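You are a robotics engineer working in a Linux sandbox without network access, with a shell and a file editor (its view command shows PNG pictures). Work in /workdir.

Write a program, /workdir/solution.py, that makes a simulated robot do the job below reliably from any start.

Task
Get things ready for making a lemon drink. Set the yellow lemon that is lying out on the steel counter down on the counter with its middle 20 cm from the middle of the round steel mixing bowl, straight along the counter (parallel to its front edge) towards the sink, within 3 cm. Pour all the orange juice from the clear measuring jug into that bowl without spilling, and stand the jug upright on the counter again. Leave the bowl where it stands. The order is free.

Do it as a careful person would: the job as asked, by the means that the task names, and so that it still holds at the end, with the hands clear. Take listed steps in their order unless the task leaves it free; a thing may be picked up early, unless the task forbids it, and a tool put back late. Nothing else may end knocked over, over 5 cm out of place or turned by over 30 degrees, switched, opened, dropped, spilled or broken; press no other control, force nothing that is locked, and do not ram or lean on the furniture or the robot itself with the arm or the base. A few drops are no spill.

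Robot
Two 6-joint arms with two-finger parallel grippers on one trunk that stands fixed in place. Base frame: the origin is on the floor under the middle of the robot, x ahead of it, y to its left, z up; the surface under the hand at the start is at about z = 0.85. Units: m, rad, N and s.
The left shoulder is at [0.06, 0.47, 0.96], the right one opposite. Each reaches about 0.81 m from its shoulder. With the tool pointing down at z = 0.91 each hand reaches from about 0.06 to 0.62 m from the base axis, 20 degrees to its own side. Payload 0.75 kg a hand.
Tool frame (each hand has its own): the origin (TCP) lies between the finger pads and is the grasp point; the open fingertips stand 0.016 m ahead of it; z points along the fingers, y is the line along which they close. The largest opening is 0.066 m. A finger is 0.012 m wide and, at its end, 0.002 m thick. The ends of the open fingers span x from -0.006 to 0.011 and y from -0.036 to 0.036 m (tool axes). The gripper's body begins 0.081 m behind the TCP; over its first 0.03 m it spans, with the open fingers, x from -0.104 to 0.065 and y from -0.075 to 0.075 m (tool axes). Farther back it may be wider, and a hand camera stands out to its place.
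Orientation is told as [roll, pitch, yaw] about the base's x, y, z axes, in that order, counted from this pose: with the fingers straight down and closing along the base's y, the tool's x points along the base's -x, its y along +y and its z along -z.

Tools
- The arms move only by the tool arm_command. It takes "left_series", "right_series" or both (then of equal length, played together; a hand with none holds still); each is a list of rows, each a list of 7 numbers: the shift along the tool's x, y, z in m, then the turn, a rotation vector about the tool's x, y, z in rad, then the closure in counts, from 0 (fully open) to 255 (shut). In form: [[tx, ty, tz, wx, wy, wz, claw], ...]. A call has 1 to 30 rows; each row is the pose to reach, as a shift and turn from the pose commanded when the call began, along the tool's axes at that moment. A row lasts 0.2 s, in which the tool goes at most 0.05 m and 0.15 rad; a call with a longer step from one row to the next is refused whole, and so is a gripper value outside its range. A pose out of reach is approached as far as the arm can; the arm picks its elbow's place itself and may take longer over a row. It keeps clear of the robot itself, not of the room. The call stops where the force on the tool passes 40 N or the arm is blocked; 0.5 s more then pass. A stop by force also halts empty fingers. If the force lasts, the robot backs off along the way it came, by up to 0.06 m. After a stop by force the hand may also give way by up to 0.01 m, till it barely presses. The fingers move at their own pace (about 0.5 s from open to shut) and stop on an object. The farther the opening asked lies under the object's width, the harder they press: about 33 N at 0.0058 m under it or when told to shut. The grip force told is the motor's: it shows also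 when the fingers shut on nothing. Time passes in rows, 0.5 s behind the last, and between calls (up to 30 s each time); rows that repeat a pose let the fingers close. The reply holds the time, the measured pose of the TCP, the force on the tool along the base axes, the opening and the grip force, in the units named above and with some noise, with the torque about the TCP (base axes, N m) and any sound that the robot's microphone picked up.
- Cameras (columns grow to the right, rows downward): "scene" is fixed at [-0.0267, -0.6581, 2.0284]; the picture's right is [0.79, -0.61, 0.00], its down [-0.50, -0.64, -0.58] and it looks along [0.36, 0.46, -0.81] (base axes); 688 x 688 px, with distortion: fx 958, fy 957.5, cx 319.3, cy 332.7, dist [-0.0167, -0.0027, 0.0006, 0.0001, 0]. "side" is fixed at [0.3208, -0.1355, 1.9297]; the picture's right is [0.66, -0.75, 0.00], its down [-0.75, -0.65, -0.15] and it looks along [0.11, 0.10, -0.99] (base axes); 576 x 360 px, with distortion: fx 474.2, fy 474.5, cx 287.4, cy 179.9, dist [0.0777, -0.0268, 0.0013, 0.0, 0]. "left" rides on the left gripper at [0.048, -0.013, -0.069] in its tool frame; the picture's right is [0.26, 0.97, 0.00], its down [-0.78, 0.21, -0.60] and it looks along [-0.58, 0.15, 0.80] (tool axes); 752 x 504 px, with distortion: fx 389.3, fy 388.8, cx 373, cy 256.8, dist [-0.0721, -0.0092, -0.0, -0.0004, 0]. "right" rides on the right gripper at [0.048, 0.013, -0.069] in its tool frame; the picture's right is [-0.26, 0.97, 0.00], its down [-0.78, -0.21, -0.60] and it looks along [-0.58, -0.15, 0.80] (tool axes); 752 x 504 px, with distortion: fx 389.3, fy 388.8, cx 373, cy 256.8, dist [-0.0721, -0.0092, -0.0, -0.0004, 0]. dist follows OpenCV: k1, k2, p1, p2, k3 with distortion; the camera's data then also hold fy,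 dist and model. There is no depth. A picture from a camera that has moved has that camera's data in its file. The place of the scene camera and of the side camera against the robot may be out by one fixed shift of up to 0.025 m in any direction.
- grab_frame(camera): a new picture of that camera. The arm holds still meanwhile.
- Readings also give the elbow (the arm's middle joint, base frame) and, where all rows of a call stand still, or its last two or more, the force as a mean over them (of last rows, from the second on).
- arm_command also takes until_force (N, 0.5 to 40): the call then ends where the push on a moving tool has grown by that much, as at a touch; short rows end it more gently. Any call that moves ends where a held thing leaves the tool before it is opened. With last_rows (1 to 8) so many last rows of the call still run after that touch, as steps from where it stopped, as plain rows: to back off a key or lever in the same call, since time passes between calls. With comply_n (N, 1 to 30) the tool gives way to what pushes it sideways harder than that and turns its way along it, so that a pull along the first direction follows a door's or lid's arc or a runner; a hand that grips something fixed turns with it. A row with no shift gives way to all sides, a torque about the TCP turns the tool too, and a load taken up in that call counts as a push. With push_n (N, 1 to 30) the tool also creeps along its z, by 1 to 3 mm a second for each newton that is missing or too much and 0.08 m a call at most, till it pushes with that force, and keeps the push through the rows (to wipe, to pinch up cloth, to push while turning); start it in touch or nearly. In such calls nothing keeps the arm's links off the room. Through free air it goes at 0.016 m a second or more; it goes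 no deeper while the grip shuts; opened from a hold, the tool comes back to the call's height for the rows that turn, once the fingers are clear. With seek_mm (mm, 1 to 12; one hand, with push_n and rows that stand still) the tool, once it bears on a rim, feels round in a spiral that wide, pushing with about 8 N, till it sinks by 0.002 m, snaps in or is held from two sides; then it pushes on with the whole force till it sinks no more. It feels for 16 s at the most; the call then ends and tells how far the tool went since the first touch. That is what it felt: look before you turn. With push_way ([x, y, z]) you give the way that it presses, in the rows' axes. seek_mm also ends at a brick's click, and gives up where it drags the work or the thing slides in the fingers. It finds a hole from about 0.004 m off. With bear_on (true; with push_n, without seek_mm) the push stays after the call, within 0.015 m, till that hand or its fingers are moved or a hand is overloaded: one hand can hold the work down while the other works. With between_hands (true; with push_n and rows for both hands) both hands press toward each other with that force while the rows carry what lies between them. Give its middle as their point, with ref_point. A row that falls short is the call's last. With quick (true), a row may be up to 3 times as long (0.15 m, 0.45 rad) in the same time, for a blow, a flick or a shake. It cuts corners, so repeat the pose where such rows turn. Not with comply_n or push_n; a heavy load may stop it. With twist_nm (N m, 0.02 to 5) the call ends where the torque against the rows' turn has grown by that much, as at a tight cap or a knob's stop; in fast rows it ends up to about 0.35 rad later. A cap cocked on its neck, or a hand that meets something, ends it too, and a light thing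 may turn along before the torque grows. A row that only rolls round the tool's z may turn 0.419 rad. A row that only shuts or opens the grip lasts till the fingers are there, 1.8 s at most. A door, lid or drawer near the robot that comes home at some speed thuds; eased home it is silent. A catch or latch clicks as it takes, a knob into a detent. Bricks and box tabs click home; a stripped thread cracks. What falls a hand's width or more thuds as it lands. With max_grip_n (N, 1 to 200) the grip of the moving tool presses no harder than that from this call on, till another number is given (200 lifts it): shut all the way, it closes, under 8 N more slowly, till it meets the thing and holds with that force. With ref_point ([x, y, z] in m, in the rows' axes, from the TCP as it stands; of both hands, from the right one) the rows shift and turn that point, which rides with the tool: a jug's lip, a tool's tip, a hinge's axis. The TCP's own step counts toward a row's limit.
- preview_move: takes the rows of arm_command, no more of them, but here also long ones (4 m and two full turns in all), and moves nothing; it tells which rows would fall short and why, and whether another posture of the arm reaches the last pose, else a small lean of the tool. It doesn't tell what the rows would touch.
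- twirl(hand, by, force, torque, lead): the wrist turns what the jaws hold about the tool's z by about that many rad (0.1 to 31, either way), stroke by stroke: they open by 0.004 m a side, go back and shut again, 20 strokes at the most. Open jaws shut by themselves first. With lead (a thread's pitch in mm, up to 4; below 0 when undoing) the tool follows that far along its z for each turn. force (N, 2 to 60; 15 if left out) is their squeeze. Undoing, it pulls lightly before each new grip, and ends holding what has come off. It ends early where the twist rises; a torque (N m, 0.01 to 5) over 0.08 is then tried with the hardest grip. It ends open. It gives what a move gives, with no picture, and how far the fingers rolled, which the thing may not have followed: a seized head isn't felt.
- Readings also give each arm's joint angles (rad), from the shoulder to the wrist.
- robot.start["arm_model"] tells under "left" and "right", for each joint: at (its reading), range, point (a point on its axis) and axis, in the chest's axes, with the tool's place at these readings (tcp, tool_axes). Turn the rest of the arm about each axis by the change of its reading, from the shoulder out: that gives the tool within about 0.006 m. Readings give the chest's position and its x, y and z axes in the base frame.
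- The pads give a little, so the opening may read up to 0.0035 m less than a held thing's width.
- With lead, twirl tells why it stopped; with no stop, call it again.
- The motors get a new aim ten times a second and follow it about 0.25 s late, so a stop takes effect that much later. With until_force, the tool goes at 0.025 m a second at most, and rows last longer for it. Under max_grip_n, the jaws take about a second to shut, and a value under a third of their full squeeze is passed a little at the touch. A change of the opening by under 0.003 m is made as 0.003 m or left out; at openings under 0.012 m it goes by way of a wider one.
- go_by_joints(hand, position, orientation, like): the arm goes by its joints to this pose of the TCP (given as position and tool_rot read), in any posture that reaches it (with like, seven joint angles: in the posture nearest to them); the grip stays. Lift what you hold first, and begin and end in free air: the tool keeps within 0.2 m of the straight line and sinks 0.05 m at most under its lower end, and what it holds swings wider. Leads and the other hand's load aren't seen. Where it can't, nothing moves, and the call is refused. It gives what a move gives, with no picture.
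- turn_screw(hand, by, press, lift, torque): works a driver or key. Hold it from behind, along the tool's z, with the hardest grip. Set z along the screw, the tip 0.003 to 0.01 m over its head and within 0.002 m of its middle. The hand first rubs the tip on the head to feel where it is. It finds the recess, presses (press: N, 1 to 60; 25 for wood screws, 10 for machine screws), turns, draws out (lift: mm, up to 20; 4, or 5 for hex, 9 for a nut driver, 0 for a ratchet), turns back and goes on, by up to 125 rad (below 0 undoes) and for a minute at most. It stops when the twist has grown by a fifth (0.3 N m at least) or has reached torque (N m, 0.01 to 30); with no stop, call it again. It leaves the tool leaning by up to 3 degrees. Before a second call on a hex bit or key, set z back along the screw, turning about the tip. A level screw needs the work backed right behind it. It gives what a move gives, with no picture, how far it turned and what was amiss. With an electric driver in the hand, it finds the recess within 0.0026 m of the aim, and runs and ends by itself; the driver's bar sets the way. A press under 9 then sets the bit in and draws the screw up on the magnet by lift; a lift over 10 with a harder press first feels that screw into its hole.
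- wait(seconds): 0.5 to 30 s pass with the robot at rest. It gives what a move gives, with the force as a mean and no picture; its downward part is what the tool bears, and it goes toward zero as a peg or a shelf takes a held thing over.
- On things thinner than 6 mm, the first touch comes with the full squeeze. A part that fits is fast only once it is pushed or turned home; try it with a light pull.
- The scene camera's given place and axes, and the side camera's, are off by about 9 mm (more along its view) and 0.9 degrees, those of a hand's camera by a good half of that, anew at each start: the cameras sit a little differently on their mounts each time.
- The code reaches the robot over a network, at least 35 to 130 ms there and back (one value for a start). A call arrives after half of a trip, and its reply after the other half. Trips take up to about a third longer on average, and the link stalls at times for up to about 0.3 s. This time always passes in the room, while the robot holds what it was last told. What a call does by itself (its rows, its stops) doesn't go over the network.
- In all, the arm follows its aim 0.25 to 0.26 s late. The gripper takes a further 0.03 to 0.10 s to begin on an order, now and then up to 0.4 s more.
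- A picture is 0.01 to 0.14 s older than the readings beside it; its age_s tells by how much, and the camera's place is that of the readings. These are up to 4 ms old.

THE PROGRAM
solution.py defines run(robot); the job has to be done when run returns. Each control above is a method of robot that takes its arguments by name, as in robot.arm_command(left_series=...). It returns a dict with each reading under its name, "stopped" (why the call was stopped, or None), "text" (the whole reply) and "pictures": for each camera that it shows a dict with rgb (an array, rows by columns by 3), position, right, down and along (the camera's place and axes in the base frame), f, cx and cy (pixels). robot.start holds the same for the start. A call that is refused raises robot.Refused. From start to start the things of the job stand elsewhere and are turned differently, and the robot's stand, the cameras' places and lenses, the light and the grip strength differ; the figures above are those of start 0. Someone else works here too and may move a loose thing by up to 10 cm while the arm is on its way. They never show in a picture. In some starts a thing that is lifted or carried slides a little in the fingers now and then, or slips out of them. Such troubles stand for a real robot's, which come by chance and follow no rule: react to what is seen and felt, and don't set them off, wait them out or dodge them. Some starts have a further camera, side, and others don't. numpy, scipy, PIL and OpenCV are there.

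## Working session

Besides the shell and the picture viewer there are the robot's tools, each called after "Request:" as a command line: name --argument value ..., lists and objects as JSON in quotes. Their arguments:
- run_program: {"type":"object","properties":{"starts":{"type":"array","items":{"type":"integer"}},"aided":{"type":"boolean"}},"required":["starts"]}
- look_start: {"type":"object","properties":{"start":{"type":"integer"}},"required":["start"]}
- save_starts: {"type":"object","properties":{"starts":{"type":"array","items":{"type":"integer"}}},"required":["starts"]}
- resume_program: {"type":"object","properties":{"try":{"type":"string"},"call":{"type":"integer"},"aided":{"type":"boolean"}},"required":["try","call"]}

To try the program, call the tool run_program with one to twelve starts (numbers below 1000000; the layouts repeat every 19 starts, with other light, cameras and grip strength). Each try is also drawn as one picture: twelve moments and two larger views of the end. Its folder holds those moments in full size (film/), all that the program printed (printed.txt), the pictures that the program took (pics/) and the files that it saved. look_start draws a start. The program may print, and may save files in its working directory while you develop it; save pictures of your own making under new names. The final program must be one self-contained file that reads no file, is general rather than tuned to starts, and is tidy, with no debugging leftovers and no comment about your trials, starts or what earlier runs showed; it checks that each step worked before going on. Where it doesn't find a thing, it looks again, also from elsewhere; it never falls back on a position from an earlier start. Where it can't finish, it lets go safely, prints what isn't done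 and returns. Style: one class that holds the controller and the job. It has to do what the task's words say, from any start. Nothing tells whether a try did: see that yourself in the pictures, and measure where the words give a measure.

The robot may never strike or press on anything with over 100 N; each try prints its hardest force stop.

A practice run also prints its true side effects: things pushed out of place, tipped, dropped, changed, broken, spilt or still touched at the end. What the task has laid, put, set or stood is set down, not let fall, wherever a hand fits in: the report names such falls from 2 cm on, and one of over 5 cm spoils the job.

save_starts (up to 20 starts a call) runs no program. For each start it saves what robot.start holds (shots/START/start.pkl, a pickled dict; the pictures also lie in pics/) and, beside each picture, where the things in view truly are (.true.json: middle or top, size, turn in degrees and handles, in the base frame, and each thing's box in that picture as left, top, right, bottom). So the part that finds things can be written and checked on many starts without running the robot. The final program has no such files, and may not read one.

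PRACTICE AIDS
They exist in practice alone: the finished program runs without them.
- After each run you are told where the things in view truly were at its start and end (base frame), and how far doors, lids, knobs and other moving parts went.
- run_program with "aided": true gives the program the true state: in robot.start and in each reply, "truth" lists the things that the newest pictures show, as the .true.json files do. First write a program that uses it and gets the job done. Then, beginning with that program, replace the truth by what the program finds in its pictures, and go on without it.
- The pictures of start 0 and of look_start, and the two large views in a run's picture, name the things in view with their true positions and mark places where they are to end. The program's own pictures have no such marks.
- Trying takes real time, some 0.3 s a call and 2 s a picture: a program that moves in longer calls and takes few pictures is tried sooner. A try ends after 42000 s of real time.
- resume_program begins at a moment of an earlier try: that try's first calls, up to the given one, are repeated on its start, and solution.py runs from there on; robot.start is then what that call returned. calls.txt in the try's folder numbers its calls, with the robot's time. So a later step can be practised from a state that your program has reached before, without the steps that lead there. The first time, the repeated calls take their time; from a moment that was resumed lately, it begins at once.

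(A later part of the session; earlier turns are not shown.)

```bash
cd /workdir && sed -n 330,720p solution.py
```

```text
    def move(self, poses):
        if not self.play(poses):
            raise RuntimeError(f"the arm did not get there: {self.state['stopped'] or 'it fell short'}")

    def set_opening(self, opening, **options):
        self.opening, self.taken_at = opening, None
        self.play([self.aim] * 3, **options)

    def shut_on(self, name, widths, squeeze):
        self.set_opening(0.0, max_grip_n=squeeze)
        if not widths[0] < self.state["right_gripper_width"] < widths[1]:
            raise RuntimeError(f"the fingers missed the {name}")
        self.taken_at = self.pose()

    def lead(self, pose):
        """The command for a pose, given how far the soft joints now trail their command."""
        place, axes = self.pose()
        shift, spin = self.aim[0] - place, turn_of(self.aim[1] @ axes.T)
        shift *= min(1.0, 0.035 / (np.linalg.norm(shift) + 1e-9))
        spin *= min(1.0, 0.12 / (np.linalg.norm(spin) + 1e-9))
        return pose[0] + shift, turn(spin) @ pose[1]

    def slide(self, pose, within=0.002):
        """Go straight to a pose, and shift the command until the readings tell that pose."""
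        for _ in range(6):
            if self.is_at(pose, within, 10 * within):
                break
            self.move(self.between(self.aim, self.lead(pose), 0.014, 0.05))

    def nearest(self, poses):
        place, axes = self.pose()
        return int(np.argmin([np.linalg.norm(p - place) + 0.1 * np.linalg.norm(a - axes) for p, a in poses]))

    def follow(self, poses, size=16):
        """Take a load to the start of a path and along it, easing the joints' trail into each part."""
        self.slide(poses[0], 0.006)
        if self.flipped() or not self.is_at(poses[0], 0.03, 0.15):
            raise RuntimeError("the arm did not get to the start of its way")
        poses, stops = poses[1:], 0
        while poses:
            part = [self.lead(pose) for pose in poses[:size]]
            error = np.clip(self.aim[0] - (2 * part[0][0] - part[min(1, len(part) - 1)][0]), -0.015, 0.015)
            if self.play([(place + share * error, axes) for (place, axes), share
                          in zip(part, np.linspace(1, 0, len(part) + 1)[1:])]):
                poses = poses[size:]
                continue
            stops += 1
            if stops > 2:
                raise RuntimeError("the arm is held up on its way")
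            poses = poses[self.nearest(poses[:size]):]

    def set_down(self, pose):
        """Lower the load to a pose with a light push on the counter, take the push off, and let go."""
        self.move(self.between(self.aim, raised(pose, 0.025), 0.012))
        place, axes = self.lead(pose)
        self.play(self.between(self.aim, (place * FLAT + (pose[0][2] - SET_DOWN_PUSH) * UP, axes), 0.004))
        self.play([raised(self.aim, self.pose()[0][2] - self.aim[0][2])])
        self.let_go()

    def let_go(self):
        """Open the fingers as far as there is room, and draw them back."""
        self.set_opening(self.release)
        self.play(self.between(self.aim, drawn_back(self.aim, 0.09), 0.015))
        self.release = FULL_OPENING
        self.set_opening(FULL_OPENING)

    def put_back(self):
        """Set the load down where it was taken, coming at the height that it has."""
        self.move(self.swung(self.aim, raised(self.taken_at, self.aim[0][2] - self.taken_at[0][2])))
        self.set_down(self.taken_at)

    def joint_path(self, waypoints):
        poses, last = [self.forward(waypoints[0])], waypoints[0]
        for a, b in zip(waypoints, waypoints[1:]):
            for joints in np.linspace(a, b, int(np.abs(b - a).max() / 0.02) + 2)[1:]:
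                place, axes = self.forward(joints)
                if (np.linalg.norm(place - poses[-1][0]) > 0.025 or np.abs(axes - poses[-1][1]).max() > 0.08
                        or np.abs(joints - last).max() > 0.15):
                    poses.append((place, axes))
                    last = joints
        return poses[1:] + [self.forward(waypoints[-1])]

    def lifted_joints(self, pose, lift):
        """Joints for the pose drawn back along the fingers and lifted, within easy reach."""
        place, axes = raised(drawn_back(pose, 0.3 * lift), lift)
        while np.linalg.norm(self.wrist((place, axes))) > MAX_SPAN - 0.01:
            place = place - 0.01 * unit(self.wrist((place, axes)) * FLAT + 0.1 * UP)
        joints = np.maximum(self.inverse((place, axes)), [-np.inf] * 4 + [0.25, -np.inf])
        return np.clip(joints, self.limits[:, 0] + 0.1, self.limits[:, 1] - 0.1)

    def parking(self, aside=0.0):
        return self.shoulder + [0.22, aside - 0.03, 0.28], self.pointing(2 * aside, 1.4)

    def regain(self):
        """Raise the empty hand with a stiff wrist, and command it anew up there, bent the usual way."""
        place, axes = pose = self.parking()
        now, parked = self.joints(), self.inverse(pose)
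        self.aim = self.forward(now)
        self.move(self.joint_path([now, now - [0, 0.3, 0, 0, 0, 0], np.r_[parked[:3], now[3:]]]))
        self.state = self.robot.go_by_joints(
            hand="right", position=place.tolist(), like=np.insert(parked, 2, 0.0).tolist(),
            orientation=Rotation.from_matrix(axes @ TOOL_DOWN).as_euler("xyz").tolist())
        self.aim, self.adrift = pose, False

    def travel(self, pose):
        """Take the empty hand to a pose by the joints, over the top where the direct way is tight."""
        if self.adrift or self.flipped():
            self.regain()
        ways = []
        for lift in (0.0, 0.06, 0.12, 0.2):
            over = [self.lifted_joints(end, lift) for end in (self.aim, pose) if lift]
            way = self.joint_path([self.inverse(self.aim), *over, self.inverse(pose)])
            ways.append((lift + 20 * self.crowding(way), way))
        self.move(cheapest(ways)[1])

    def crowding(self, way):
        """By how much a way comes too near to things; the farther from its ends, the more room it needs."""
        gaps = np.array([self.clearance([pose], floor=0.02, body=WHOLE_HAND) for pose in [self.aim] + way])
        rows = np.arange(len(gaps))
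        wanted = np.minimum(np.minimum(gaps[0] + 0.006 * rows, gaps[-1] + 0.006 * rows[::-1]), 0.08)
        return float((wanted - gaps).max())

    # ------------------------------------------------------------- pictures

    def view_of(self, camera):
        return self.develop(self.robot.grab_frame(camera=camera)["pictures"][camera])

    @staticmethod
    def develop(picture):
        """A picture with its colour cast and brightness evened out, and its camera."""
        rgb = picture["rgb"].astype(np.float32)
        light = rgb.mean(2)
        mid = rgb[(light > 0.5 * np.percentile(light, 75)) & (light <= max(np.median(light), 220))] + 1
        rgb /= np.median(mid / mid.mean(1, keepdims=True), 0)
        rgb = cv2.GaussianBlur(rgb * np.float32(130.0 / np.median(mid)), (0, 0), 0.8)
        return {"rgb": rgb, "hsv": cv2.split(cv2.cvtColor(rgb, cv2.COLOR_RGB2HSV)),
                "edges": {}, "free": np.ones(light.shape, np.uint8),
                "place": np.array(picture["position"]),
                "axes": np.array([picture["right"], picture["down"], picture["along"]]),
                "focal": np.array([picture["f"], picture.get("fy", picture["f"])]),
                "middle": np.array([picture["cx"], picture["cy"]]),
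                "dist": np.array(picture.get("dist", np.zeros(5)), float)}

    def hand_view(self):
        """A picture of the hand camera with the fingers masked, and the tool's place as read."""
        view = self.view_of("right")
        left, _, right = np.linalg.svd(view["axes"].T @ self.camera_axes)
        axes = left @ right
        view["tool"] = view["place"] - axes @ self.given_mount
        if self.opening == FULL_OPENING and self.mount_rate < 0.55:
            self.find_mount(view)
        view["place"] = view["tool"] + axes @ self.mount
        closed = np.array([0.0, (FULL_OPENING - self.state["right_gripper_width"]) / 2, 0.0])
        for side in (1, -1):
            corners = self.project(view, ((FINGER - closed) * [1, side, 1]) @ axes.T + view["tool"])
            corners[[0, 3]] += 2000 * unit(corners[[0, 3]] - corners[[1, 2]])
            cv2.fillPoly(view["free"], [corners.astype(np.int32)], 0)
        view["free"] = cv2.erode(view["free"], np.ones((13, 13)))
        return view

    def find_mount(self, view):
        """Correct where the hand camera sits by where it sees the open fingertips."""
        view = dict(view, place=self.given_mount, axes=self.camera_axes, edges={})
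        moves = grid((SHIFT_X, steps(0.016, 0.001)), (SHIFT_Y, steps(0.014, 0.001)), (SHIFT_Z, steps(0.02, 0.002)))
        pose, _ = self.sweep(view, self.finger_shape, (np.zeros(3), np.eye(3)), moves)
        pose, rate = self.fit(view, self.finger_shape, pose, [0.001, 0.001, 0.0015, 0.004, 0.004, 0.008],
                              blurs=(2.0, 1.2, 0.8))
        if rate > self.mount_rate:
            self.mount, self.mount_rate = self.given_mount - pose[0], rate

    @staticmethod
    def project(view, points):
        """Pixels of points; those far outside the view land far outside the picture."""
        seen = (points - view["place"]) @ view["axes"].T
        depth = np.maximum(seen[..., 2], 1e-3)
        x, y = seen[..., 0] / depth, seen[..., 1] / depth
        k1, k2, p1, p2, k3 = view["dist"]
        r2 = np.minimum(x * x + y * y, 2.0)
        gain = 1 + r2 * (k1 + r2 * (k2 + r2 * k3)) + 2 * (p1 * y + p2 * x).clip(-0.01, 0.01)
        return np.stack([x * gain + p2 * r2, y * gain + p1 * r2], -1) * view["focal"] + view["middle"]

    @staticmethod
    def at_height(view, pixel, height):
        bent = ((np.asarray(pixel) - view["middle"]) / view["focal"]).reshape(1, 1, 2)
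        x, y = cv2.undistortPoints(bent, np.eye(3), view["dist"]).ravel()
        way = np.array([x, y, 1.0]) @ view["axes"]
        return view["place"] + way * (height - view["place"][2]) / min(way[2], -1e-3)

    @staticmethod
    def sample(field, pixels):
        flat = pixels.reshape(-1, pixels.shape[-2], 2).astype(np.float32)
        values = cv2.remap(field, flat, None, cv2.INTER_LINEAR, borderMode=cv2.BORDER_CONSTANT)
        return values.reshape(pixels.shape[:-1] + field.shape[2:])

    @staticmethod
    def edges(view, kind, blur):
        """Edge directions as doubled angles, so that faint outlines count as strong ones do."""
        fields = view["edges"]
        if kind not in fields:
            red, green, blue = cv2.split(view["rgb"])
            colour = (red + green) / 2 - blue
            layers = [colour] if kind == "colour" else [(red + green + blue) / 3, 0.5 * colour]
            slopes = [(cv2.Sobel(layer, cv2.CV_32F, 1, 0), cv2.Sobel(layer, cv2.CV_32F, 0, 1))
                      for layer in layers]
            xx, yy, xy = (sum(s[i] * s[j] for s in slopes) for i, j in ((0, 0), (1, 1), (0, 1)))
            floor = 4 * np.median(xx + yy) + (90.0 if kind == "colour" else 12.0) ** 2
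            scale = cv2.dilate(xx + yy, np.ones((3, 3))) + floor
            fields[kind] = np.dstack([yy - xx, -2 * xy]) * (view["free"] / scale)[..., None]
        if (kind, blur) not in fields:
            fields[kind, blur] = cv2.GaussianBlur(fields[kind], (0, 0), blur)
        return fields[kind, blur]

    @staticmethod
    def orange(view):
        hue, saturation, _ = view["hsv"]
        return (np.clip((saturation - 0.1) / 0.25, 0, 1) * ((hue > 12) & (hue < 40))).astype(np.float32)

    @staticmethod
    def yellow(view, darkest):
        hue, saturation, value = view["hsv"]
        return ((hue > 40) & (hue < 66) & (saturation > 0.55) & (value > darkest)).astype(np.uint8)

    # --------------------------------------------------------------- shapes
    # A shape gives its outline, in short pieces, as seen from a point of its own frame.

    @staticmethod
    def finger_shape(_eye):
        finger = np.vstack([line(a, b, count) for a, b, count in zip(FINGER, FINGER[1:], (12, 8, 12))])
        return np.vstack([finger, finger * [1, -1, 1]])

    @staticmethod
    def bowl_shape(_eye):
        angles = np.linspace(0, 2 * np.pi, 61)
        return np.vstack([pieces(ring(BOWL_RADIUS, BOWL_HEIGHT - 0.002, angles)),
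                          pieces(ring(BOWL_RADIUS - 0.006, BOWL_HEIGHT - 0.001, angles))])

    @staticmethod
    def lemon_shape(eye):
        size = np.array([LEMON_HALF_LENGTH, LEMON_RADIUS, LEMON_RADIUS])
        eye = eye / size
        across = unit(np.cross(eye, [1.0, 0.01, 0.0]))
        along = unit(np.cross(eye, across))
        angles = np.linspace(0, 2 * np.pi, 73)[:, None]
        circle = np.sqrt(max(1 - 1 / (eye @ eye), 0)) * (np.cos(angles) * across + np.sin(angles) * along)
        return pieces((eye / (eye @ eye) + circle) * size)

    @staticmethod
    def wall_radius(height):
        return JUG_FOOT_RADIUS + (JUG_RIM_RADIUS - JUG_FOOT_RADIUS) * height / JUG_HEIGHT

    @staticmethod
    def rim_shape(_eye, spout=0.0):
        angles = np.linspace(-np.pi, np.pi, 73)
        bulge = spout * np.sin(np.clip(1 - (np.pi - np.abs(angles)) / 0.51, 0, 1) * np.pi / 2) ** 2
        return pieces(ring(JUG_RIM_RADIUS - 0.0005 - bulge * (JUG_LIP[0] + JUG_RIM_RADIUS), JUG_HEIGHT, angles))

    def wall_shape(self, eye):
        """The two flanks of the jug and the near edge of its foot."""
        half = np.arccos(min(self.wall_radius(eye[2]) / np.hypot(eye[0], eye[1]), 0.999))
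        angles = heading(eye) + np.linspace(-half, half, 21)
        foot = ring(JUG_FOOT_RADIUS, 0.0, angles)
        top = ring(self.wall_radius(0.12), 0.12, angles)
        return np.vstack([pieces(foot), line(foot[0], top[0], 16), line(foot[-1], top[-1], 16)])

    @staticmethod
    def handle_shape(eye):
        x, z = HANDLE_X - HANDLE_BEND, HANDLE_TOP - HANDLE_BEND
        bend = np.linspace(0, np.pi / 2, 7)[1:-1]
        spine = np.vstack([
            np.linspace([JUG_RIM_RADIUS + 0.002, 0, HANDLE_TOP], [x, 0, HANDLE_TOP], 5),
            np.stack([x + HANDLE_BEND * np.sin(bend), 0 * bend, z + HANDLE_BEND * np.cos(bend)], 1),
            np.linspace([HANDLE_X, 0, z], [HANDLE_X - 0.001, 0, HANDLE_END], 20)])
        way = unit(np.gradient(spine, axis=0))
        out = unit(np.cross(way, eye - spine))
        wide = np.array([0.0, HANDLE_HALF_WIDTH, 0.0])
        thick = np.cross(way, [0.0, HANDLE_HALF_THICKNESS, 0.0])
        a, b = (out @ wide)[:, None], (out * thick).sum(1, keepdims=True)
        flank = (a * wide + b * thick) / np.hypot(a, b)
        angles = np.linspace(0, np.pi, 6)[:, None]
        tip = spine[-1] + np.cos(angles) * flank[-1] + np.sin(angles) * 0.006 * way[-1]
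        return np.vstack([pieces(spine + flank), pieces(spine - flank), pieces(tip)])

    def juice_shape(self, _eye, level):
        return pieces(ring(self.wall_radius(level) - 0.002, level, np.linspace(0, 2 * np.pi, 41)))

    def body_shape(self, eye):
        return np.vstack([self.rim_shape(eye), self.wall_shape(eye)])

    def jug_shape(self, eye):
        return np.vstack([self.rim_shape(eye, 1.0), self.wall_shape(eye), self.handle_shape(eye)])

    def filled_jug_shape(self, eye):
        juice = [self.juice_shape(eye, self.level)] if self.level > 0 else []
        return np.vstack([self.jug_shape(eye)] + juice)

    # ------------------------------------------------------- fitting shapes

    @staticmethod
    def outline(view, shape, pose):
        place, axes = pose
        return shape(axes.T @ (view["place"] - place)) @ axes.T + place

    def support(self, view, outline, kind, blur):
        """How well each piece of an outline lies on an edge of its own direction."""
        ends = self.project(view, outline)
        way = unit(ends[..., 1, :] - ends[..., 0, :])
        edge = self.sample(self.edges(view, kind, blur), ends.mean(-2))
        return edge[..., 0] * (way[..., 0] ** 2 - way[..., 1] ** 2) \
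            + edge[..., 1] * 2 * way[..., 0] * way[..., 1]

    def match(self, view, shape, pose, kind="all", blur=0.8):
        """The mean support of as much of a shape as is in sight."""
        outline = self.outline(view, shape, pose)
        shown = self.sample(view["free"], self.project(view, outline.mean(1))).sum()
        return float(self.support(view, outline, kind, blur).sum() / max(shown, len(outline) / 4))

    def rates(self, view, outline, pivot, moves, kind, blur):
        """The mean support of an outline after each move (a shift, and a turn about the pivot)."""
        rates = []
        for part in np.array_split(moves, 1 + len(moves) // 500):
            moved = (outline - pivot).reshape(-1, 3) @ turn(part[:, 3:]).transpose(0, 2, 1)
            moved = (moved + pivot + part[:, None, :3]).reshape(len(part), -1, 2, 3)
            rates.append(self.support(view, moved, kind, blur).mean(1))
        return np.concatenate(rates)

    def sweep(self, view, shape, pose, moves, kind="all", blur=2.0):
        """The best of the given moves of a shape, and the rates of them all."""
        rates = self.rates(view, self.outline(view, shape, pose), pose[0], moves, kind, blur)
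        best = moves[rates.argmax()]
        return (pose[0] + best[:3], turn(best[3:]) @ pose[1]), rates

    @staticmethod
    def peaks(places, rates, count, gap):
        """The best-rated places that lie a gap apart, each with its rate."""
        for _ in range(count):
            best = places[rates.argmax()]
            yield best, rates.max()
            rates = np.where(np.linalg.norm(places - best, axis=1) < gap, -1.0, rates)

    def fit(self, view, shape, pose, spread, kind="all", blurs=(3.0, 2.0, 1.2, 0.8)):
        """Draw a shape onto the picture's edges by ever narrower random search.

        spread tells how far each shift and turn may be off. Returns the pose and its rate.
        """
        place, axes = pose
        spread = np.asarray(spread, float)
        random = np.random.default_rng(0)
        mean, cover = np.zeros(6), np.eye(6)
        for blur in blurs:
            move = mean * spread
            eye = (turn(move[3:]) @ axes).T @ (view["place"] - place - move[:3])
            outline = shape(eye) @ axes.T + place
            pivot = outline.mean((0, 1))
            for _ in range(5):
                tries = np.vstack([mean, random.multivariate_normal(mean, cover, 400)])
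                rates = self.rates(view, outline, pivot, tries * spread, kind, blur)
                best = tries[np.argsort(0.003 / blur * (tries ** 2).sum(1) - rates)[:40]]
                cover = 0.3 * cover + 0.7 * (best - mean).T @ (best - mean) / len(best)
                mean = best.mean(0)
            cover = 2.0 * cover + 1e-4 * np.eye(6)
        move = mean * spread
        return turned((place + move[:3], axes), pivot + move[:3], turn(move[3:])), float(rates[0])

    def in_sight(self, view, shape, pose):
        """The shape in finer pieces, without those that lie far out of sight; and the share that is kept."""
        pixels = self.project(view, halved(self.outline(view, shape, pose)).mean(1))
        nearest = np.clip(pixels, 0, np.array(view["free"].shape[::-1]) - 1)
        kept = self.sample(cv2.dilate(view["free"], np.ones((41, 41))), nearest) > 0
        kept &= np.abs(pixels - nearest).max(1) < 70
        if not kept.any():
            raise RuntimeError("the thing looked for is out of sight")
        return (lambda eye: halved(shape(eye))[kept]), kept.mean()

    def candidates(self, view, shape, pose, reach, spin, count):
        """Poses, each with its rate, for a shape that is off the one expected by about spin in angle.

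        reach tells how far it may be off to the right, downward and along the line of sight.
        """
        shape, share = self.in_sight(view, shape, pose)
        along = unit(self.outline(view, shape, pose).mean((0, 1)) - view["place"])
        right = unit(np.cross(view["axes"][1], along))
        shares = np.array(list(itertools.product(steps(1, 1 / 17), steps(1, 1 / 12), steps(1, 1 / 4))))
        shifts = shares * reach @ [right, np.cross(along, right), along]
        rates = self.sweep(view, shape, pose, np.hstack([shifts, 0 * shifts]), blur=3.0)[1]
        fits = [self.fit(view, shape, (pose[0] + shift, pose[1]), [reach[0] / 13] * 3 + [spin] * 3)
                for shift, _ in self.peaks(shifts, rates - 0.02 * (shares ** 2).sum(1), count, reach[0] / 5)]
        return [(pose, rate * share) for pose, rate in fits]

    def track(self, view, shape, pose, reach, spin):
        """The best of those poses, and how well it matches."""
        pose = max(self.candidates(view, shape, pose, [reach] * 3, spin, 5), key=lambda fit: fit[1])[0]
```

```bash
cd /workdir && sed -n 720,1030p solution.py
```

```text
        pose = max(self.candidates(view, shape, pose, [reach] * 3, spin, 5), key=lambda fit: fit[1])[0]
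        return pose, self.match(view, shape, pose)

    @staticmethod
    def levelled(view, pose):
        """The pose of a thing that is known to stand upright, and by what the hand's tilt is misread."""
        twist = Rotation.align_vectors([UP], [pose[1][:, 2]])[0].as_matrix()
        return turned(pose, view["tool"], twist), twist

    # ------------------------------------------------- things in one picture

    @staticmethod
    def area_grid(step):
        (x0, x1), (y0, y1) = WORK_AREA
        return grid((SHIFT_X, np.arange(x0, x1, step)), (SHIFT_Y, np.arange(y0, y1, step)))

    def bowl_in(self, view):
        """The likeliest middle of the bowl's foot, and its rate."""
        pose, _ = self.sweep(view, self.bowl_shape, (COUNTER_Z * UP, np.eye(3)), self.area_grid(0.006))
        pose, rate = self.fit(view, self.bowl_shape, pose, [0.004, 0.004, 0, 0, 0, 0], blurs=(1.2, 0.8))
        return pose[0], rate

    def lemon_spot_in(self, view):
        """The place on the counter of the yellow patch that is nearest to the lemon in size, or None."""
        mask = cv2.morphologyEx(self.yellow(view, 110), cv2.MORPH_OPEN, np.ones((3, 3)))
        _, _, stats, middles = cv2.connectedComponentsWithStats(mask)
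        spots = []
        for area, middle in zip(stats[1:, cv2.CC_STAT_AREA], middles[1:]):
            place = self.at_height(view, middle, COUNTER_Z + LEMON_RADIUS)
            scale = view["focal"][0] / np.linalg.norm(place - view["place"])
            share = area / (np.pi * LEMON_RADIUS * LEMON_HALF_LENGTH * scale ** 2)
            if inside(place, WORK_AREA) and 0.25 < share < 2.5:
                spots.append((abs(np.log(share)), place))
        return cheapest(spots)[1]

    def lemon_in(self, view):
        """The pose of the lemon on the counter as seen from afar, or None."""
        place = self.lemon_spot_in(view)
        if place is None:
            return None
        moves = grid((SHIFT_X, steps(0.024, 0.003)), (SHIFT_Y, steps(0.024, 0.003)))
        tries = [self.sweep(view, self.lemon_shape, (place, about_z(yaw)), moves, "colour")
                 for yaw in np.arange(0, np.pi, np.pi / 12)]
        pose = max(tries, key=lambda item: item[1].max())[0]
        pose, rate = self.fit(view, self.lemon_shape, pose, [0.003, 0.003, 0, 0, 0, 0.15], "colour", (1.2, 0.8))
        return pose if rate > 0.25 else None

    def lemon_near(self, view, reach):
        """The pose of the lemon close before the hand, where it may lie with either end up; or None."""
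        place, axes = self.lemon
        moves = grid(*((way, steps(reach, reach / 8)) for way in (SHIFT_X, SHIFT_Y, SHIFT_Z)))
        fits = []
        for pitch in (-0.23, 0.0, 0.23):
            pose, _ = self.sweep(view, self.lemon_shape, (place, axes @ about_y(pitch)), moves, "colour", 3.0)
            fits.append(self.fit(view, self.lemon_shape, pose, [0.003] * 3 + [0.1, 0.1, 0.2]))
        pose = max(fits, key=lambda fit: fit[1])[0]
        within = self.project(view, (self.outline(view, self.lemon_shape, pose)[:, 0] + pose[0]) / 2)
        if self.match(view, self.lemon_shape, pose) < 0.15 or self.sample(self.yellow(view, 50), within).mean() < 0.6:
            return None
        return pose[0], about_z(heading(pose[1][:, 0]))

    def jug_spots_in(self, view):
        """Likely places of the filled jug, each after its rate: where orange lies inside its outline."""
        places = self.area_grid(0.008)[:, :3] + COUNTER_Z * UP
        disc = np.vstack([ring(r, 0.025, np.arange(0, 6.28, 0.006 / r)) for r in (0.015, 0.03, 0.042)])
        shares = self.sample(self.orange(view), self.project(view, places[:, None] + disc)).mean(1)
        moves = grid((SHIFT_X, steps(0.039, 0.003)), (SHIFT_Y, steps(0.039, 0.003)))
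        spots = []
        for place, share in self.peaks(places, shares, 3, 0.1):
            pose, rates = self.sweep(view, self.body_shape, (place, np.eye(3)), moves, blur=1.2)
            spots.append((rates.max() + 0.1 * share, pose[0]))
        return spots

    def jug_in(self, view, near):
        """The jug's pose in a picture from above, by its rim, then its wall, then its handle; or None."""
        moves = grid((SHIFT_X, steps(0.14, 0.004)), (SHIFT_Y, steps(0.14, 0.004)), (SHIFT_Z, steps(0.016, 0.008)))
        _, rates = self.sweep(view, self.rim_shape, (near, np.eye(3)), moves, blur=3.0)
        leans = grid((TURN_X + JUG_HEIGHT * SHIFT_Y, steps(0.12, 0.015)),
                     (TURN_Y - JUG_HEIGHT * SHIFT_X, steps(0.12, 0.015)))
        fits = []
        for shift, _ in self.peaks(moves[:, :3], rates, 3, 0.02):
            pose, _ = self.sweep(view, self.body_shape, (near + shift, np.eye(3)), leans, blur=3.0)
            fits.append(self.fit(view, self.body_shape, pose, [0.004, 0.004, 0.005, 0.04, 0.04, 0]))
        place, axes = max(fits, key=lambda fit: fit[1])[0]
        pose = max(((place, axes @ about_z(yaw)) for yaw in np.arange(0, 2 * np.pi, 0.04)),
                   key=lambda pose: self.support(view, self.outline(view, self.jug_shape, pose), "all", 2.0).sum())
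        pose, rate = self.fit(view, self.jug_shape, pose, [0.002] * 3 + [0.02, 0.02, 0.04], blurs=(2.0, 1.2, 0.8))
        return pose if rate > 0.28 else None

    def juice_share(self, view, pose, level):
        """How much of a surface in the jug looks orange, as far as it shows through the mouth."""
        place, axes = pose
        eye = axes.T @ (view["place"] - place)
        surface = np.vstack([ring(r, level, np.arange(0, 6.28, 0.003 / r)) for r in np.arange(0.004, 0.05, 0.004)])
        mouth = surface + (eye - surface) * (JUG_HEIGHT - level) / (eye[2] - level)
        shown = np.linalg.norm(mouth[:, :2], axis=1) < JUG_RIM_RADIUS - 0.003
        orange = self.sample(self.orange(view), self.project(view, surface @ axes.T + place))
        return float(orange[shown].sum() / max(shown.sum(), 1))

    def level_in(self, view, pose):
        """The height of the juice in the jug; 0 if none shows."""
        level = max(np.arange(0.004, 0.12, 0.0005), key=lambda level: self.match(
            view, lambda eye: self.juice_shape(eye, level), pose, "colour", 1.2))
        return level if self.juice_share(view, pose, level) > 0.5 else 0.0

    # ------------------------------------------------------------- planning

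    def viewpoint(self, target, bearing, dip, distance):
        """The pose in reach that comes nearest to showing a point above the fingers in the way asked for."""
        sight = unit(np.array([-0.02, -0.29, 1.0])) @ self.camera_axes
        options = []
        for aside, lean, nearer in itertools.product((0, 0.3, -0.3, 0.6, -0.6, 1.0, -1.0, 1.6, -1.6),
                                                     (0, 0.15, 0.3, 0.45, 0.6, 0.8), (0, 0.04, -0.04, -0.1)):
            axes = self.pointing(bearing + aside, dip - lean)
            pose = (target - axes @ (self.mount + (distance - nearer) * sight), axes)
            cost = (aside / 0.6) ** 2 + (lean / 0.3) ** 2 + (nearer / 0.05) ** 2 + 0.5 * self.strain([pose])
            options.append((cost, pose))
        return next((pose for _, pose in ranked(options) if self.clearance([pose], body=WHOLE_HAND) > 0.04), None)

    def jug_hold(self, point, side, dip):
        """The jug's pose in the tool's frame when a point of it is pinched from within and without."""
        axes = self.pointing(heading(point) + side * np.pi / 2, dip).T
        return -axes @ point - GRIP_DEPTH * UP, axes

    @staticmethod
    def jug_approach(grip):
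        return [drawn_back(grip, back) for back in np.linspace(JUG_STANDOFF, 0, 4)] + [raised(grip, 0.04)]

    def grip_cost(self, jug, hold):
        """The cost of the hand's way to or from the jug where it stands."""
        return self.cost(self.jug_approach(tool_for(jug, hold)), "jug")

    def tipping(self, side, swing, skew, short):
        """Poses of the jug for each row of the pour: briskly to near the first drop, then slowly.

        It is tipped across the arm's line (swing), a little askew of its spout
        (skew) and short of the bowl's middle, all of which save reach.
        """
        outward = unit((self.bowl - self.shoulder) * FLAT)
        way = heading(outward) + side * swing
        ready = np.arctan((JUG_HEIGHT - self.level) / 0.075) - 0.22
        poses = []
        for tilt in np.r_[np.arange(0, ready, 0.045), np.arange(ready, np.radians(FULL_TILT), 0.0175)]:
            axes = turn(tilt * towards(way + np.pi / 2)) @ about_z(way + np.pi - side * skew)
            foot = JUG_HEIGHT * np.cos(tilt) + (JUG_LIP[0] + JUG_FOOT_RADIUS) * np.sin(tilt)
            lip = (self.bowl - 0.02 * towards(way) + (BOWL_HEIGHT + POUR_GAP + max(foot, 0.0)) * UP
                   - short * outward + max(1 - tilt / ready, 0.0) * (0.025 * UP - 0.14 * outward))
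            poses.append((lip - axes @ JUG_LIP, axes))
        return poses

    def plan_tipping(self, side, hold):
        """The cost and the tool's poses of the easiest pour with this hold."""
        styles = itertools.product((1.57, 1.4), (0.0, 0.2, 0.35, 0.45), np.arange(0, 0.075, 0.01))
        best = (np.inf, None)
        for cost, style in ranked(((skew / 0.35) ** 2 + (short / 0.03) ** 2 + 1.57 - swing, (swing, skew, short))
                                  for swing, skew, short in styles):
            if cost < best[0]:
                poses = [tool_for(jug, hold) for jug in self.tipping(side, *style)]
                best = cheapest([best, (cost + 4 * self.cost(poses[::3], "jug"), poses)])
        return best

    def plan_carry(self, start, end, hold):
        """The cost and the poses of the jug's swing from above where it stands to a pose in the air."""
        body = JUG_POINTS @ hold[1].T + hold[0]
        options = []
        for lift in (0.23, 0.17, 0.12, 0.085):
            swing = self.swung(raised(start, lift), end)
            cost = (self.strain(self.between(start, swing[0])) + self.cost(swing, "jug")
                    + tightness(self.clearance(swing, "jug", body=body)))
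            options.append((cost + 2 * abs(lift - 0.17), swing))
        return cheapest(options)

    def plan_pour(self):
        """The cost, and the side and hold, of the best grip on the handle that can carry the jug and pour."""
        holds = [(side, dip, self.jug_hold(HANDLE_GRIP, side, dip))
                 for side in (1, -1) for dip in np.radians([20, 25, 32, 40])]
        best = (np.inf, None)
        for cost, side, hold in ranked((self.grip_cost(self.jug, hold) + ((dip - 0.44) / 0.25) ** 2, side, hold)
                                       for side, dip, hold in holds):
            tipping, poses = self.plan_tipping(side, hold) if cost < best[0] else (np.inf, None)
            if poses:
                carry = self.plan_carry(tool_for(self.jug, hold), poses[0], hold)[0]
                best = cheapest([best, (cost + tipping + carry, (side, hold))])
        return best

    def stands(self, turns):
        """Free poses for the jug on the counter with the given turns, each after its cost."""
        place, axes = self.jug
        (x0, x1), (y0, y1) = STANDING_ROOM
        spots = [place] + [np.array([x, y, place[2]]) for x in (x0, x1) for y in np.arange(y0, y1, 0.04)]
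        poses = [(20 * apart(spot, place) + 5 * abs(yaw), (spot, about_z(yaw) @ axes))
                 for spot in spots for yaw in turns]
        return ranked((cost + tightness(self.clearance([pose], "jug", -1.0, JUG_POINTS)), pose)
                      for cost, pose in poses)

    def with_jug_at(self, pose, plan):
        """What a plan would cost if the jug stood elsewhere."""
        jug, self.jug = self.jug, pose
        cost = plan()[0]
        self.jug = jug
        return cost

    def plan_stand(self, hold):
        """Where to stand the jug after the pour: where it was, unless that is in the lemon's way."""
        best = (np.inf, None)
        for cost, pose in self.stands((0.0, 0.5, -0.5)):
            if cost < best[0]:
                cost += self.grip_cost(pose, hold) + self.plan_carry(tool_for(pose, hold), self.aim, hold)[0]
            if cost < best[0]:
                hindrance = 0.0 if self.lemon is None else min(self.with_jug_at(pose, self.plan_lemon), 20.0)
                best = cheapest([best, (cost + max(hindrance - 2.0, 0.0), pose)])
        return best[1] or self.jug

    def plan_turn(self, plan):
        """A hold on the rim from above, and a pose to turn the jug to with it so that a plan gets easy."""
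        holds = [self.jug_hold(ring(JUG_RIM_RADIUS - 0.002, JUG_HEIGHT - 0.013, angle), side, dip)
                 for angle in np.radians([70, 100, 130, -70, -100, -130]) for side in (1, -1) for dip in (1.57, 1.3)]
        holds = ranked((self.grip_cost(self.jug, hold), hold) for hold in holds)[:8]
        best = (np.inf, None)
        for cost, pose in self.stands((0.4, -0.4, 0.8, -0.8, 1.2, -1.2))[:60]:
            way = [(place, self.jug[1]) for place in np.linspace(self.jug[0], pose[0], 8)]
            if cost > best[0] or self.clearance(way, "jug", -1.0, JUG_POINTS) < 0.01:
                continue
            handling, hold = cheapest(
                (taking + self.grip_cost(pose, hold) + self.cost(self.low_swing(
                    tool_for(self.jug, hold), tool_for(pose, hold)), "jug"), hold) for taking, hold in holds)
            if cost + handling < best[0]:
                best = cheapest([best, (cost + handling + self.with_jug_at(pose, plan), (hold, pose))])
        return best[1]

    def low_swing(self, start, end):
        return self.swung(raised(start, 0.02), raised(end, 0.02))

    def lemon_goal(self):
        return (self.bowl + LEMON_GAP * TO_SINK) * FLAT + (COUNTER_Z + LEMON_RADIUS) * UP

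    @staticmethod
    def lemon_approach(grip):
        """The poses from which the hand looks at the lemon on its way in."""
        place, axes = grip
        return [(place + axes @ offset, axes) for offset in ([0.02, 0, -0.12], [0, 0, -0.06], [0, 0, -0.03])]

    def lemon_grips(self, place, bearings):
        """The ways to hold the lemon at a place on the counter as (cost, pose), the best first."""
        options = []
        for (bearing, fault), dip in itertools.product(bearings, np.radians(np.arange(45, 116, 10))):
            grip = drawn_back((place, self.pointing(bearing, dip)), 0.002)
            path = self.lemon_approach(grip) + [grip, raised(grip, LEMON_LIFT)]
            options.append((fault + self.cost(path, "lemon", 0.0) + ((dip - 1.15) / 0.6) ** 2, grip))
        return ranked(options)

    def plan_lemon_carry(self, take, lay):
        """The cost and the poses of the lowest free swing for the held lemon."""
        options = []
        for lift in (LEMON_LIFT, 0.19):
            swing = self.swung(raised(take, lift), raised(lay, lift))
            gap = self.clearance(swing, "lemon", -1.0, np.zeros((1, 3))) - LEMON_RADIUS
            cost = self.cost(self.between(take, swing[0]) + swing + self.between(swing[-1], lay), "lemon", 0.0)
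            options.append((cost + tightness(gap) + 30 * (lift - LEMON_LIFT), swing))
        return cheapest(options)

    def plan_laying(self, takes):
        """The cost, and the best of the given grips on the lemon with its swing and the pose to lay it."""
        lays = self.lemon_grips(self.lemon_goal(), [(bearing, 0.0) for bearing in np.arange(0, 6.28, 0.26)])
        pairs = ranked((taking + laying + ((dip_of(take) - dip_of(lay)) / 0.25) ** 2, take, lay)
                       for taking, take in takes for laying, lay in lays if abs(dip_of(take) - dip_of(lay)) < 0.6)
        best = (np.inf, None)
        for cost, take, lay in pairs[:100]:
            if cost < best[0]:
                carrying, way = self.plan_lemon_carry(take, lay)
                best = cheapest([best, (cost + carrying, (take, way, lay))])
        return best

    def plan_lemon(self):
        """The same for all grips across the lemon's waist."""
        place, axes = self.lemon
        along = [(heading(axes[:, 0]) + end + aside, (aside / 0.25) ** 2)
                 for end in (0, np.pi) for aside in (0, 0.2, -0.2, 0.35, -0.35)]
        return self.plan_laying(self.lemon_grips(place, along))

    # ------------------------------------------------------- finding things

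    def glance(self, pictures=None):
        """Update the bowl and the lemon from the fixed cameras; returns their views."""
        views = {name: self.develop(pictures[name]) if pictures else self.view_of(name) for name in self.shifts}
        self.seen_bowl, self.seen_lemon = {}, {}
        for name, view in views.items():
            # The farther from where the bowl was measured, the more clearly it has to show.
            place, rate = self.bowl_in(view)
            if rate > 0.18 + (apart(place + self.shifts[name], self.bowl) if self.bowl_checked else 0.0):
                self.seen_bowl[name] = place
            pose = self.lemon_in(view)
            if pose:
                self.seen_lemon[name] = pose
        if self.seen_bowl:
            self.bowl = self.agreed(self.seen_bowl)
        if self.seen_lemon:
            place = self.agreed({name: pose[0] for name, pose in self.seen_lemon.items()})
            self.lemon = place, list(self.seen_lemon.values())[-1][1]
        return views

    def agreed(self, places):
        return np.mean([place + self.shifts[name] for name, place in places.items()], axis=0)

    def look_at(self, target, bearing, dip, distance):
        pose = self.viewpoint(target, bearing, dip, distance)
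        if pose is None:
            return None
        self.travel(pose)
        return self.hand_view()
```

```bash
cd /workdir && sed -n 1030,1310p solution.py
```

```text
    def scan(self):
        """Views of the hand camera along the counter; the arm's moves also uncover the fixed cameras'."""
        for y in (-0.3, -0.1, 0.1, -0.45, 0.25):
            spot = np.array([0.43, y, COUNTER_Z])
            view = self.look_at(spot + 0.1 * UP, 0.6 * heading(spot - self.shoulder), 1.3, 0.38)
            if view:
                yield spot, view

    def bowl_guesses(self):
        if self.bowl is not None:
            yield self.bowl
        for _, view in self.scan():
            self.glance()
            place, rate = self.bowl_in(view)
            if self.seen_bowl or rate > 0.15:
                yield self.bowl if self.seen_bowl else place

    def find_bowl(self):
        """Measure the bowl with the hand camera, and bring the fixed cameras into line with that."""
        for near in self.bowl_guesses():
            view = self.look_at(near + BOWL_HEIGHT * UP, heading(near - self.shoulder), 1.1, 0.38)
            pose, rate = self.track(view, self.bowl_shape, (near, np.eye(3)), 0.06, 0.06) if view else (None, 0)
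            if rate > 0.3:
                self.bowl = self.levelled(view, pose)[0][0] * FLAT + COUNTER_Z * UP
                for name, place in self.seen_bowl.items():
                    if apart(self.bowl, place) < 0.08:
                        self.shifts[name] = self.bowl - place
                self.bowl_checked = True
                return
        raise RuntimeError("the bowl was not found")

    def jug_guesses(self):
        if self.jug is not None:
            yield self.jug[0]
        spots = [(-rate, place + self.shifts[name])
                 for name, view in self.glance().items() for rate, place in self.jug_spots_in(view)]
        for _, place in ranked(spots)[:3]:
            yield place
        for spot, view in self.scan():
            pose = self.jug_in(view, spot)
            if pose:
                yield self.levelled(view, pose)[0][0]

    def find_jug(self):
        """Measure the upright jug and its juice from above."""
        for near in self.jug_guesses():
            for bearing in (0.2, 0.6):
                view = self.look_at(near + 0.11 * UP, bearing, 1.4, 0.3)
                pose = view and self.jug_in(view, near)
                if not pose:
                    break
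                self.jug, self.level = self.levelled(view, pose)[0], self.level_in(view, pose)
                if apart(self.jug[0], near) < 0.05:
                    return
                near = self.jug[0]
        raise RuntimeError("the jug was not found standing upright")

    def park(self, aside=0.0):
        self.travel(self.parking(aside))

    def find_lemon(self):
        """Find the lemon, and measure how far it is from its goal."""
        for aside in (0.0, -0.15, 0.15):
            self.park(aside)
            self.glance()
            misses = [pose[0] - self.seen_bowl[name] - LEMON_GAP * TO_SINK
                      for name, pose in self.seen_lemon.items() if name in self.seen_bowl]
            if misses:
                self.lemon_miss = apart(np.mean(misses, axis=0), 0)
                return
        for _, view in self.scan():
            pose = self.lemon_in(view)
            if pose:
                self.lemon, self.lemon_miss = pose, apart(pose[0], self.lemon_goal())
                return
        raise RuntimeError("the lemon was not found")

    # -------------------------------------------------------------- the jug

    def grip_guesses(self, guesses, slack, hold, twist):
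        """Look at the jug from close by, where the hand's tilt is misread by twist.

        A guess is a cost and a place for the tool. Clear glass fits in several ways, so each new
        guess costs the more the farther it lies from those before. The best comes first.
        """
        view = self.hand_view()
        expected, options = turned(self.jug, view["tool"], twist.T), []
        for pose, rate in self.candidates(view, self.filled_jug_shape, expected, [0.026, 0.02, 0.012], 0.02, 12):
            if self.match(view, self.filled_jug_shape, pose) > PART_JUG_MATCH:
                place = tool_for(turned(pose, view["tool"], twist), hold)[0]
                cost = min(cost + (((place - before) @ self.aim[1] / slack) ** 2).sum() for cost, before in guesses)
                options.append((cost - rate, place))
        if not options:
            raise RuntimeError("the jug is no longer where it was seen")
        return ranked(options)

    def take_jug(self, hold, widths):
        """Steer the fingers round the jug's handle or rim by the hand camera, and shut them.

        Returns by what the hand's tilt is misread there.
        """
        place, axes = self.jug
        bearing = heading(tool_for(self.jug, hold)[1][:, 1]) - np.pi / 2
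        view = self.look_at(place + axes @ [0.035, 0.0, 0.085], bearing, 0.95, 0.27)
        if view is None:
            raise RuntimeError("the jug can't be looked at from the side")
        pose, rate = self.track(view, self.filled_jug_shape, self.jug, 0.036, 0.05)
        if rate < WHOLE_JUG_MATCH:
            raise RuntimeError("the jug is no longer where it was seen")
        self.jug, twist = self.levelled(view, pose)
        grip = self.jug_grip(self.jug, hold, twist)
        if self.strain(self.jug_approach(grip)) == np.inf:
            self.jug_awkward = True
            raise RuntimeError("the jug stands awkwardly for the wrist")
        self.release = JUG_OPENING
        self.set_opening(JUG_OPENING)
        self.travel(drawn_back(grip, JUG_STANDOFF))
        guesses = [(0.0, grip[0])]
        for back, slack in ((JUG_STANDOFF, [0.1, 0.25, 0.06]), (0.045, 0.05), (0.02, 0.05)):
            self.slide(drawn_back(grip, back), 0.003)
            guesses = self.grip_guesses(guesses, slack, hold, twist)
            shift = guesses[0][1] - grip[0]
            self.jug, grip = (self.jug[0] + shift, self.jug[1]), (grip[0] + shift, grip[1])
        self.slide(grip)
        self.shut_on("jug", widths, JUG_SQUEEZE)
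        return twist

    @staticmethod
    def jug_grip(jug, hold, twist):
        """The tool's pose as it will be read when it holds the jug in a pose."""
        place, axes = tool_for(jug, hold)
        return place, twist.T @ axes

    def tip(self, poses):
        """Tip the jug along the poses, let it drain, and right it again whatever happens."""
        try:
            self.follow(poses, 8)
            self.state = self.robot.wait(seconds=4)
            self.drained = True
        finally:
            if self.taken_at:
                self.follow([raised(pose, 0.02) for pose in poses[:self.nearest(poses) + 1:3][::-1]], 6)

    def stand_jug(self, hold, twist):
        """Bring the jug back from the air and stand it on the counter."""
        self.glance()
        stand = self.plan_stand(hold)
        grip = self.jug_grip(stand, hold, twist)
        way = self.plan_carry(grip, self.pose(), hold)[1] or self.swung(raised(grip, 0.12), self.pose())
        self.follow(way[::-1])
        self.set_down(grip)
        self.jug = stand

    def turn_jug(self, plan):
        """Take the jug by its rim and stand it so that a plan can work."""
        way = self.plan_turn(plan)
        if way is None:
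            raise RuntimeError("the jug stands where the arm can't work with it")
        hold, stand = way
        grip = self.jug_grip(stand, hold, self.take_jug(hold, RIM_WIDTHS))
        self.follow(self.low_swing(self.taken_at, grip))
        self.set_down(grip)
        self.jug, self.jug_awkward = stand, False
        self.find_jug()

    def empty_jug(self):
        plan = self.plan_pour()[1]
        if plan is None:
            raise RuntimeError("no grip on the handle reaches the bowl")
        side, hold = plan
        twist = self.take_jug(hold, HANDLE_WIDTHS)
        self.glance()
        poses = self.plan_tipping(side, hold)[1]
        way = poses and self.plan_carry(self.taken_at, poses[0], hold)[1]
        if not way:
            self.jug_awkward = True
            raise RuntimeError("there is no free way from the jug to the bowl")
        self.follow(way)
        self.glance()
        poses = self.plan_tipping(side, hold)[1]
        if poses is None:
            raise RuntimeError("the bowl is out of reach")
        self.tip(poses)
        self.stand_jug(hold, twist)

    def pour_juice(self):
        self.find_jug()
        if self.level > 0 or not self.drained:
            if self.jug_awkward or self.plan_pour()[1] is None:
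                self.turn_jug(self.plan_pour)
            self.empty_jug()
            self.find_jug()
        self.poured = self.level == 0

    # ------------------------------------------------------------ the lemon

    def take_lemon(self, grip):
        """Steer the open fingers round the lemon by the hand camera, and shut them gently."""
        self.travel(self.lemon_approach(grip)[0])
        for stage, reach in enumerate((0.036, 0.02, 0.012)):
            self.slide(self.lemon_approach(grip)[stage], 0.003 if stage else 0.006)
            lemon = self.lemon_near(self.hand_view(), reach)
            if lemon is None or abs(lemon[1][:, 0] @ grip[1][:, 1]) > 0.55:
                raise RuntimeError("the lemon is no longer as it was seen")
            self.lemon = lemon
            grip = drawn_back((lemon[0], grip[1]), 0.002)
        self.slide(grip)
        self.shut_on("lemon", LEMON_WIDTHS, LEMON_SQUEEZE)

    def lay_lemon(self):
        self.find_lemon()
        if self.lemon_miss < LEMON_TOLERANCE / 2:
            return
        if self.plan_lemon()[1] is None and self.jug is not None:
            self.turn_jug(self.plan_lemon)
        plan = self.plan_lemon()[1]
        if plan is None:
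            raise RuntimeError("the lemon or its goal is out of reach")
        self.lemon_miss = np.inf
        self.take_lemon(plan[0])
        grip = self.pose()
        # The lemon in the hand tells how far off each fixed camera is in this part of the counter.
        for name, pose in self.seen_lemon.items():
            shift = (grip[0] + 0.002 * grip[1][:, 2] - pose[0]) * FLAT
            if apart(shift, self.shifts[name]) < 0.035:
                self.shifts[name] = shift
        if self.seen_bowl:
            self.bowl = self.agreed(self.seen_bowl)
        plan = self.plan_laying([(0.0, grip)])[1]
        if plan is None:
            raise RuntimeError("there is no free way for the lemon")
        _, way, lay = plan
        self.follow(way)
        self.set_down(raised(lay, grip[0][2] - lay[0][2]))
        self.lemon = self.lemon_goal(), about_z(heading(lay[1][:, 1]) - np.pi / 2)
        self.find_lemon()

    # -------------------------------------------------------------- the job

    def succeeds(self, step):
        try:
            step()
        except (RuntimeError, self.robot.Refused) as trouble:
            print(f"{step.__name__}: {trouble}")
            return False
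        return True

    def attempt(self, step):
        """Run a step, and free the hand if it fails. True if it ran to its end."""
        if self.succeeds(step):
            return True
        if self.taken_at:
            free = any(self.succeeds(self.put_back) for _ in range(3))
        else:
            free = self.opening == FULL_OPENING and self.clearance([self.aim]) > 0.08
        if not free:
            self.succeeds(self.let_go)
        return False

    def work(self):
        self.glance(self.robot.start["pictures"])
        for _ in range(ROUNDS):
            if not self.bowl_checked and not self.attempt(self.find_bowl):
                continue
            if not self.poured:
                self.attempt(self.pour_juice)
            self.attempt(self.lay_lemon)
            if self.poured and self.lemon_miss < LEMON_TOLERANCE / 2:
                break
        self.attempt(self.park)
        if not self.poured:
            print("Not done: the jug was not seen standing upright and empty.")
        if self.lemon_miss > LEMON_TOLERANCE:
            print("Not done: the lemon was not seen at its place beside the bowl.")


def run(robot):
    LemonDrink(robot).work()
```

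```bash
cd /workdir && cp solution.py bak/solution_029.py && md5sum solution.py && ls
```

```text
2087327425e10c872641f7731e107f0c  solution.py
__pycache__
a.txt
arm.py
b.txt
bak
brief.py
build.sh
cy.sh
d1.py
dev.py
dl.py
e1.py
e2.py
e3.py
ed.py
ends.py
explib.py
fh.py
fing.py
fing2.py
fit0.py
head.py
ih.py
job.py
lg.py
mont.py
mv.py
noside.py
p1.py
p2.py
p3.py
p4.py
p5.py
pics
plan.py
plan0.py
plan1.py
pp.py
runs
seqs.py
shots
sm.sh
solution.py
start0
t1.py
t10.py
t11.py
t12.py
t13.py
t14.py
t15.py
t16.py
t17.py
t18.py
t19.py
t2.py
t20.py
t21.py
t22.py
t23.py
t24.py
t25.py
t26.py
t27.py
t28.py
t29.py
t3.py
t30.py
t31.py
t32.py
t33.py
t34.py
t35.py
t3b.py
t4.py
t5.py
t6.py
t7.py
t8.py
t9.py
tp.py
tp2.py
trk.py
tv.py
v
vision.py
x1.py
x2.py
x3.py
x4.py
x5.py
x6.py
xa.py
zoom.py
```

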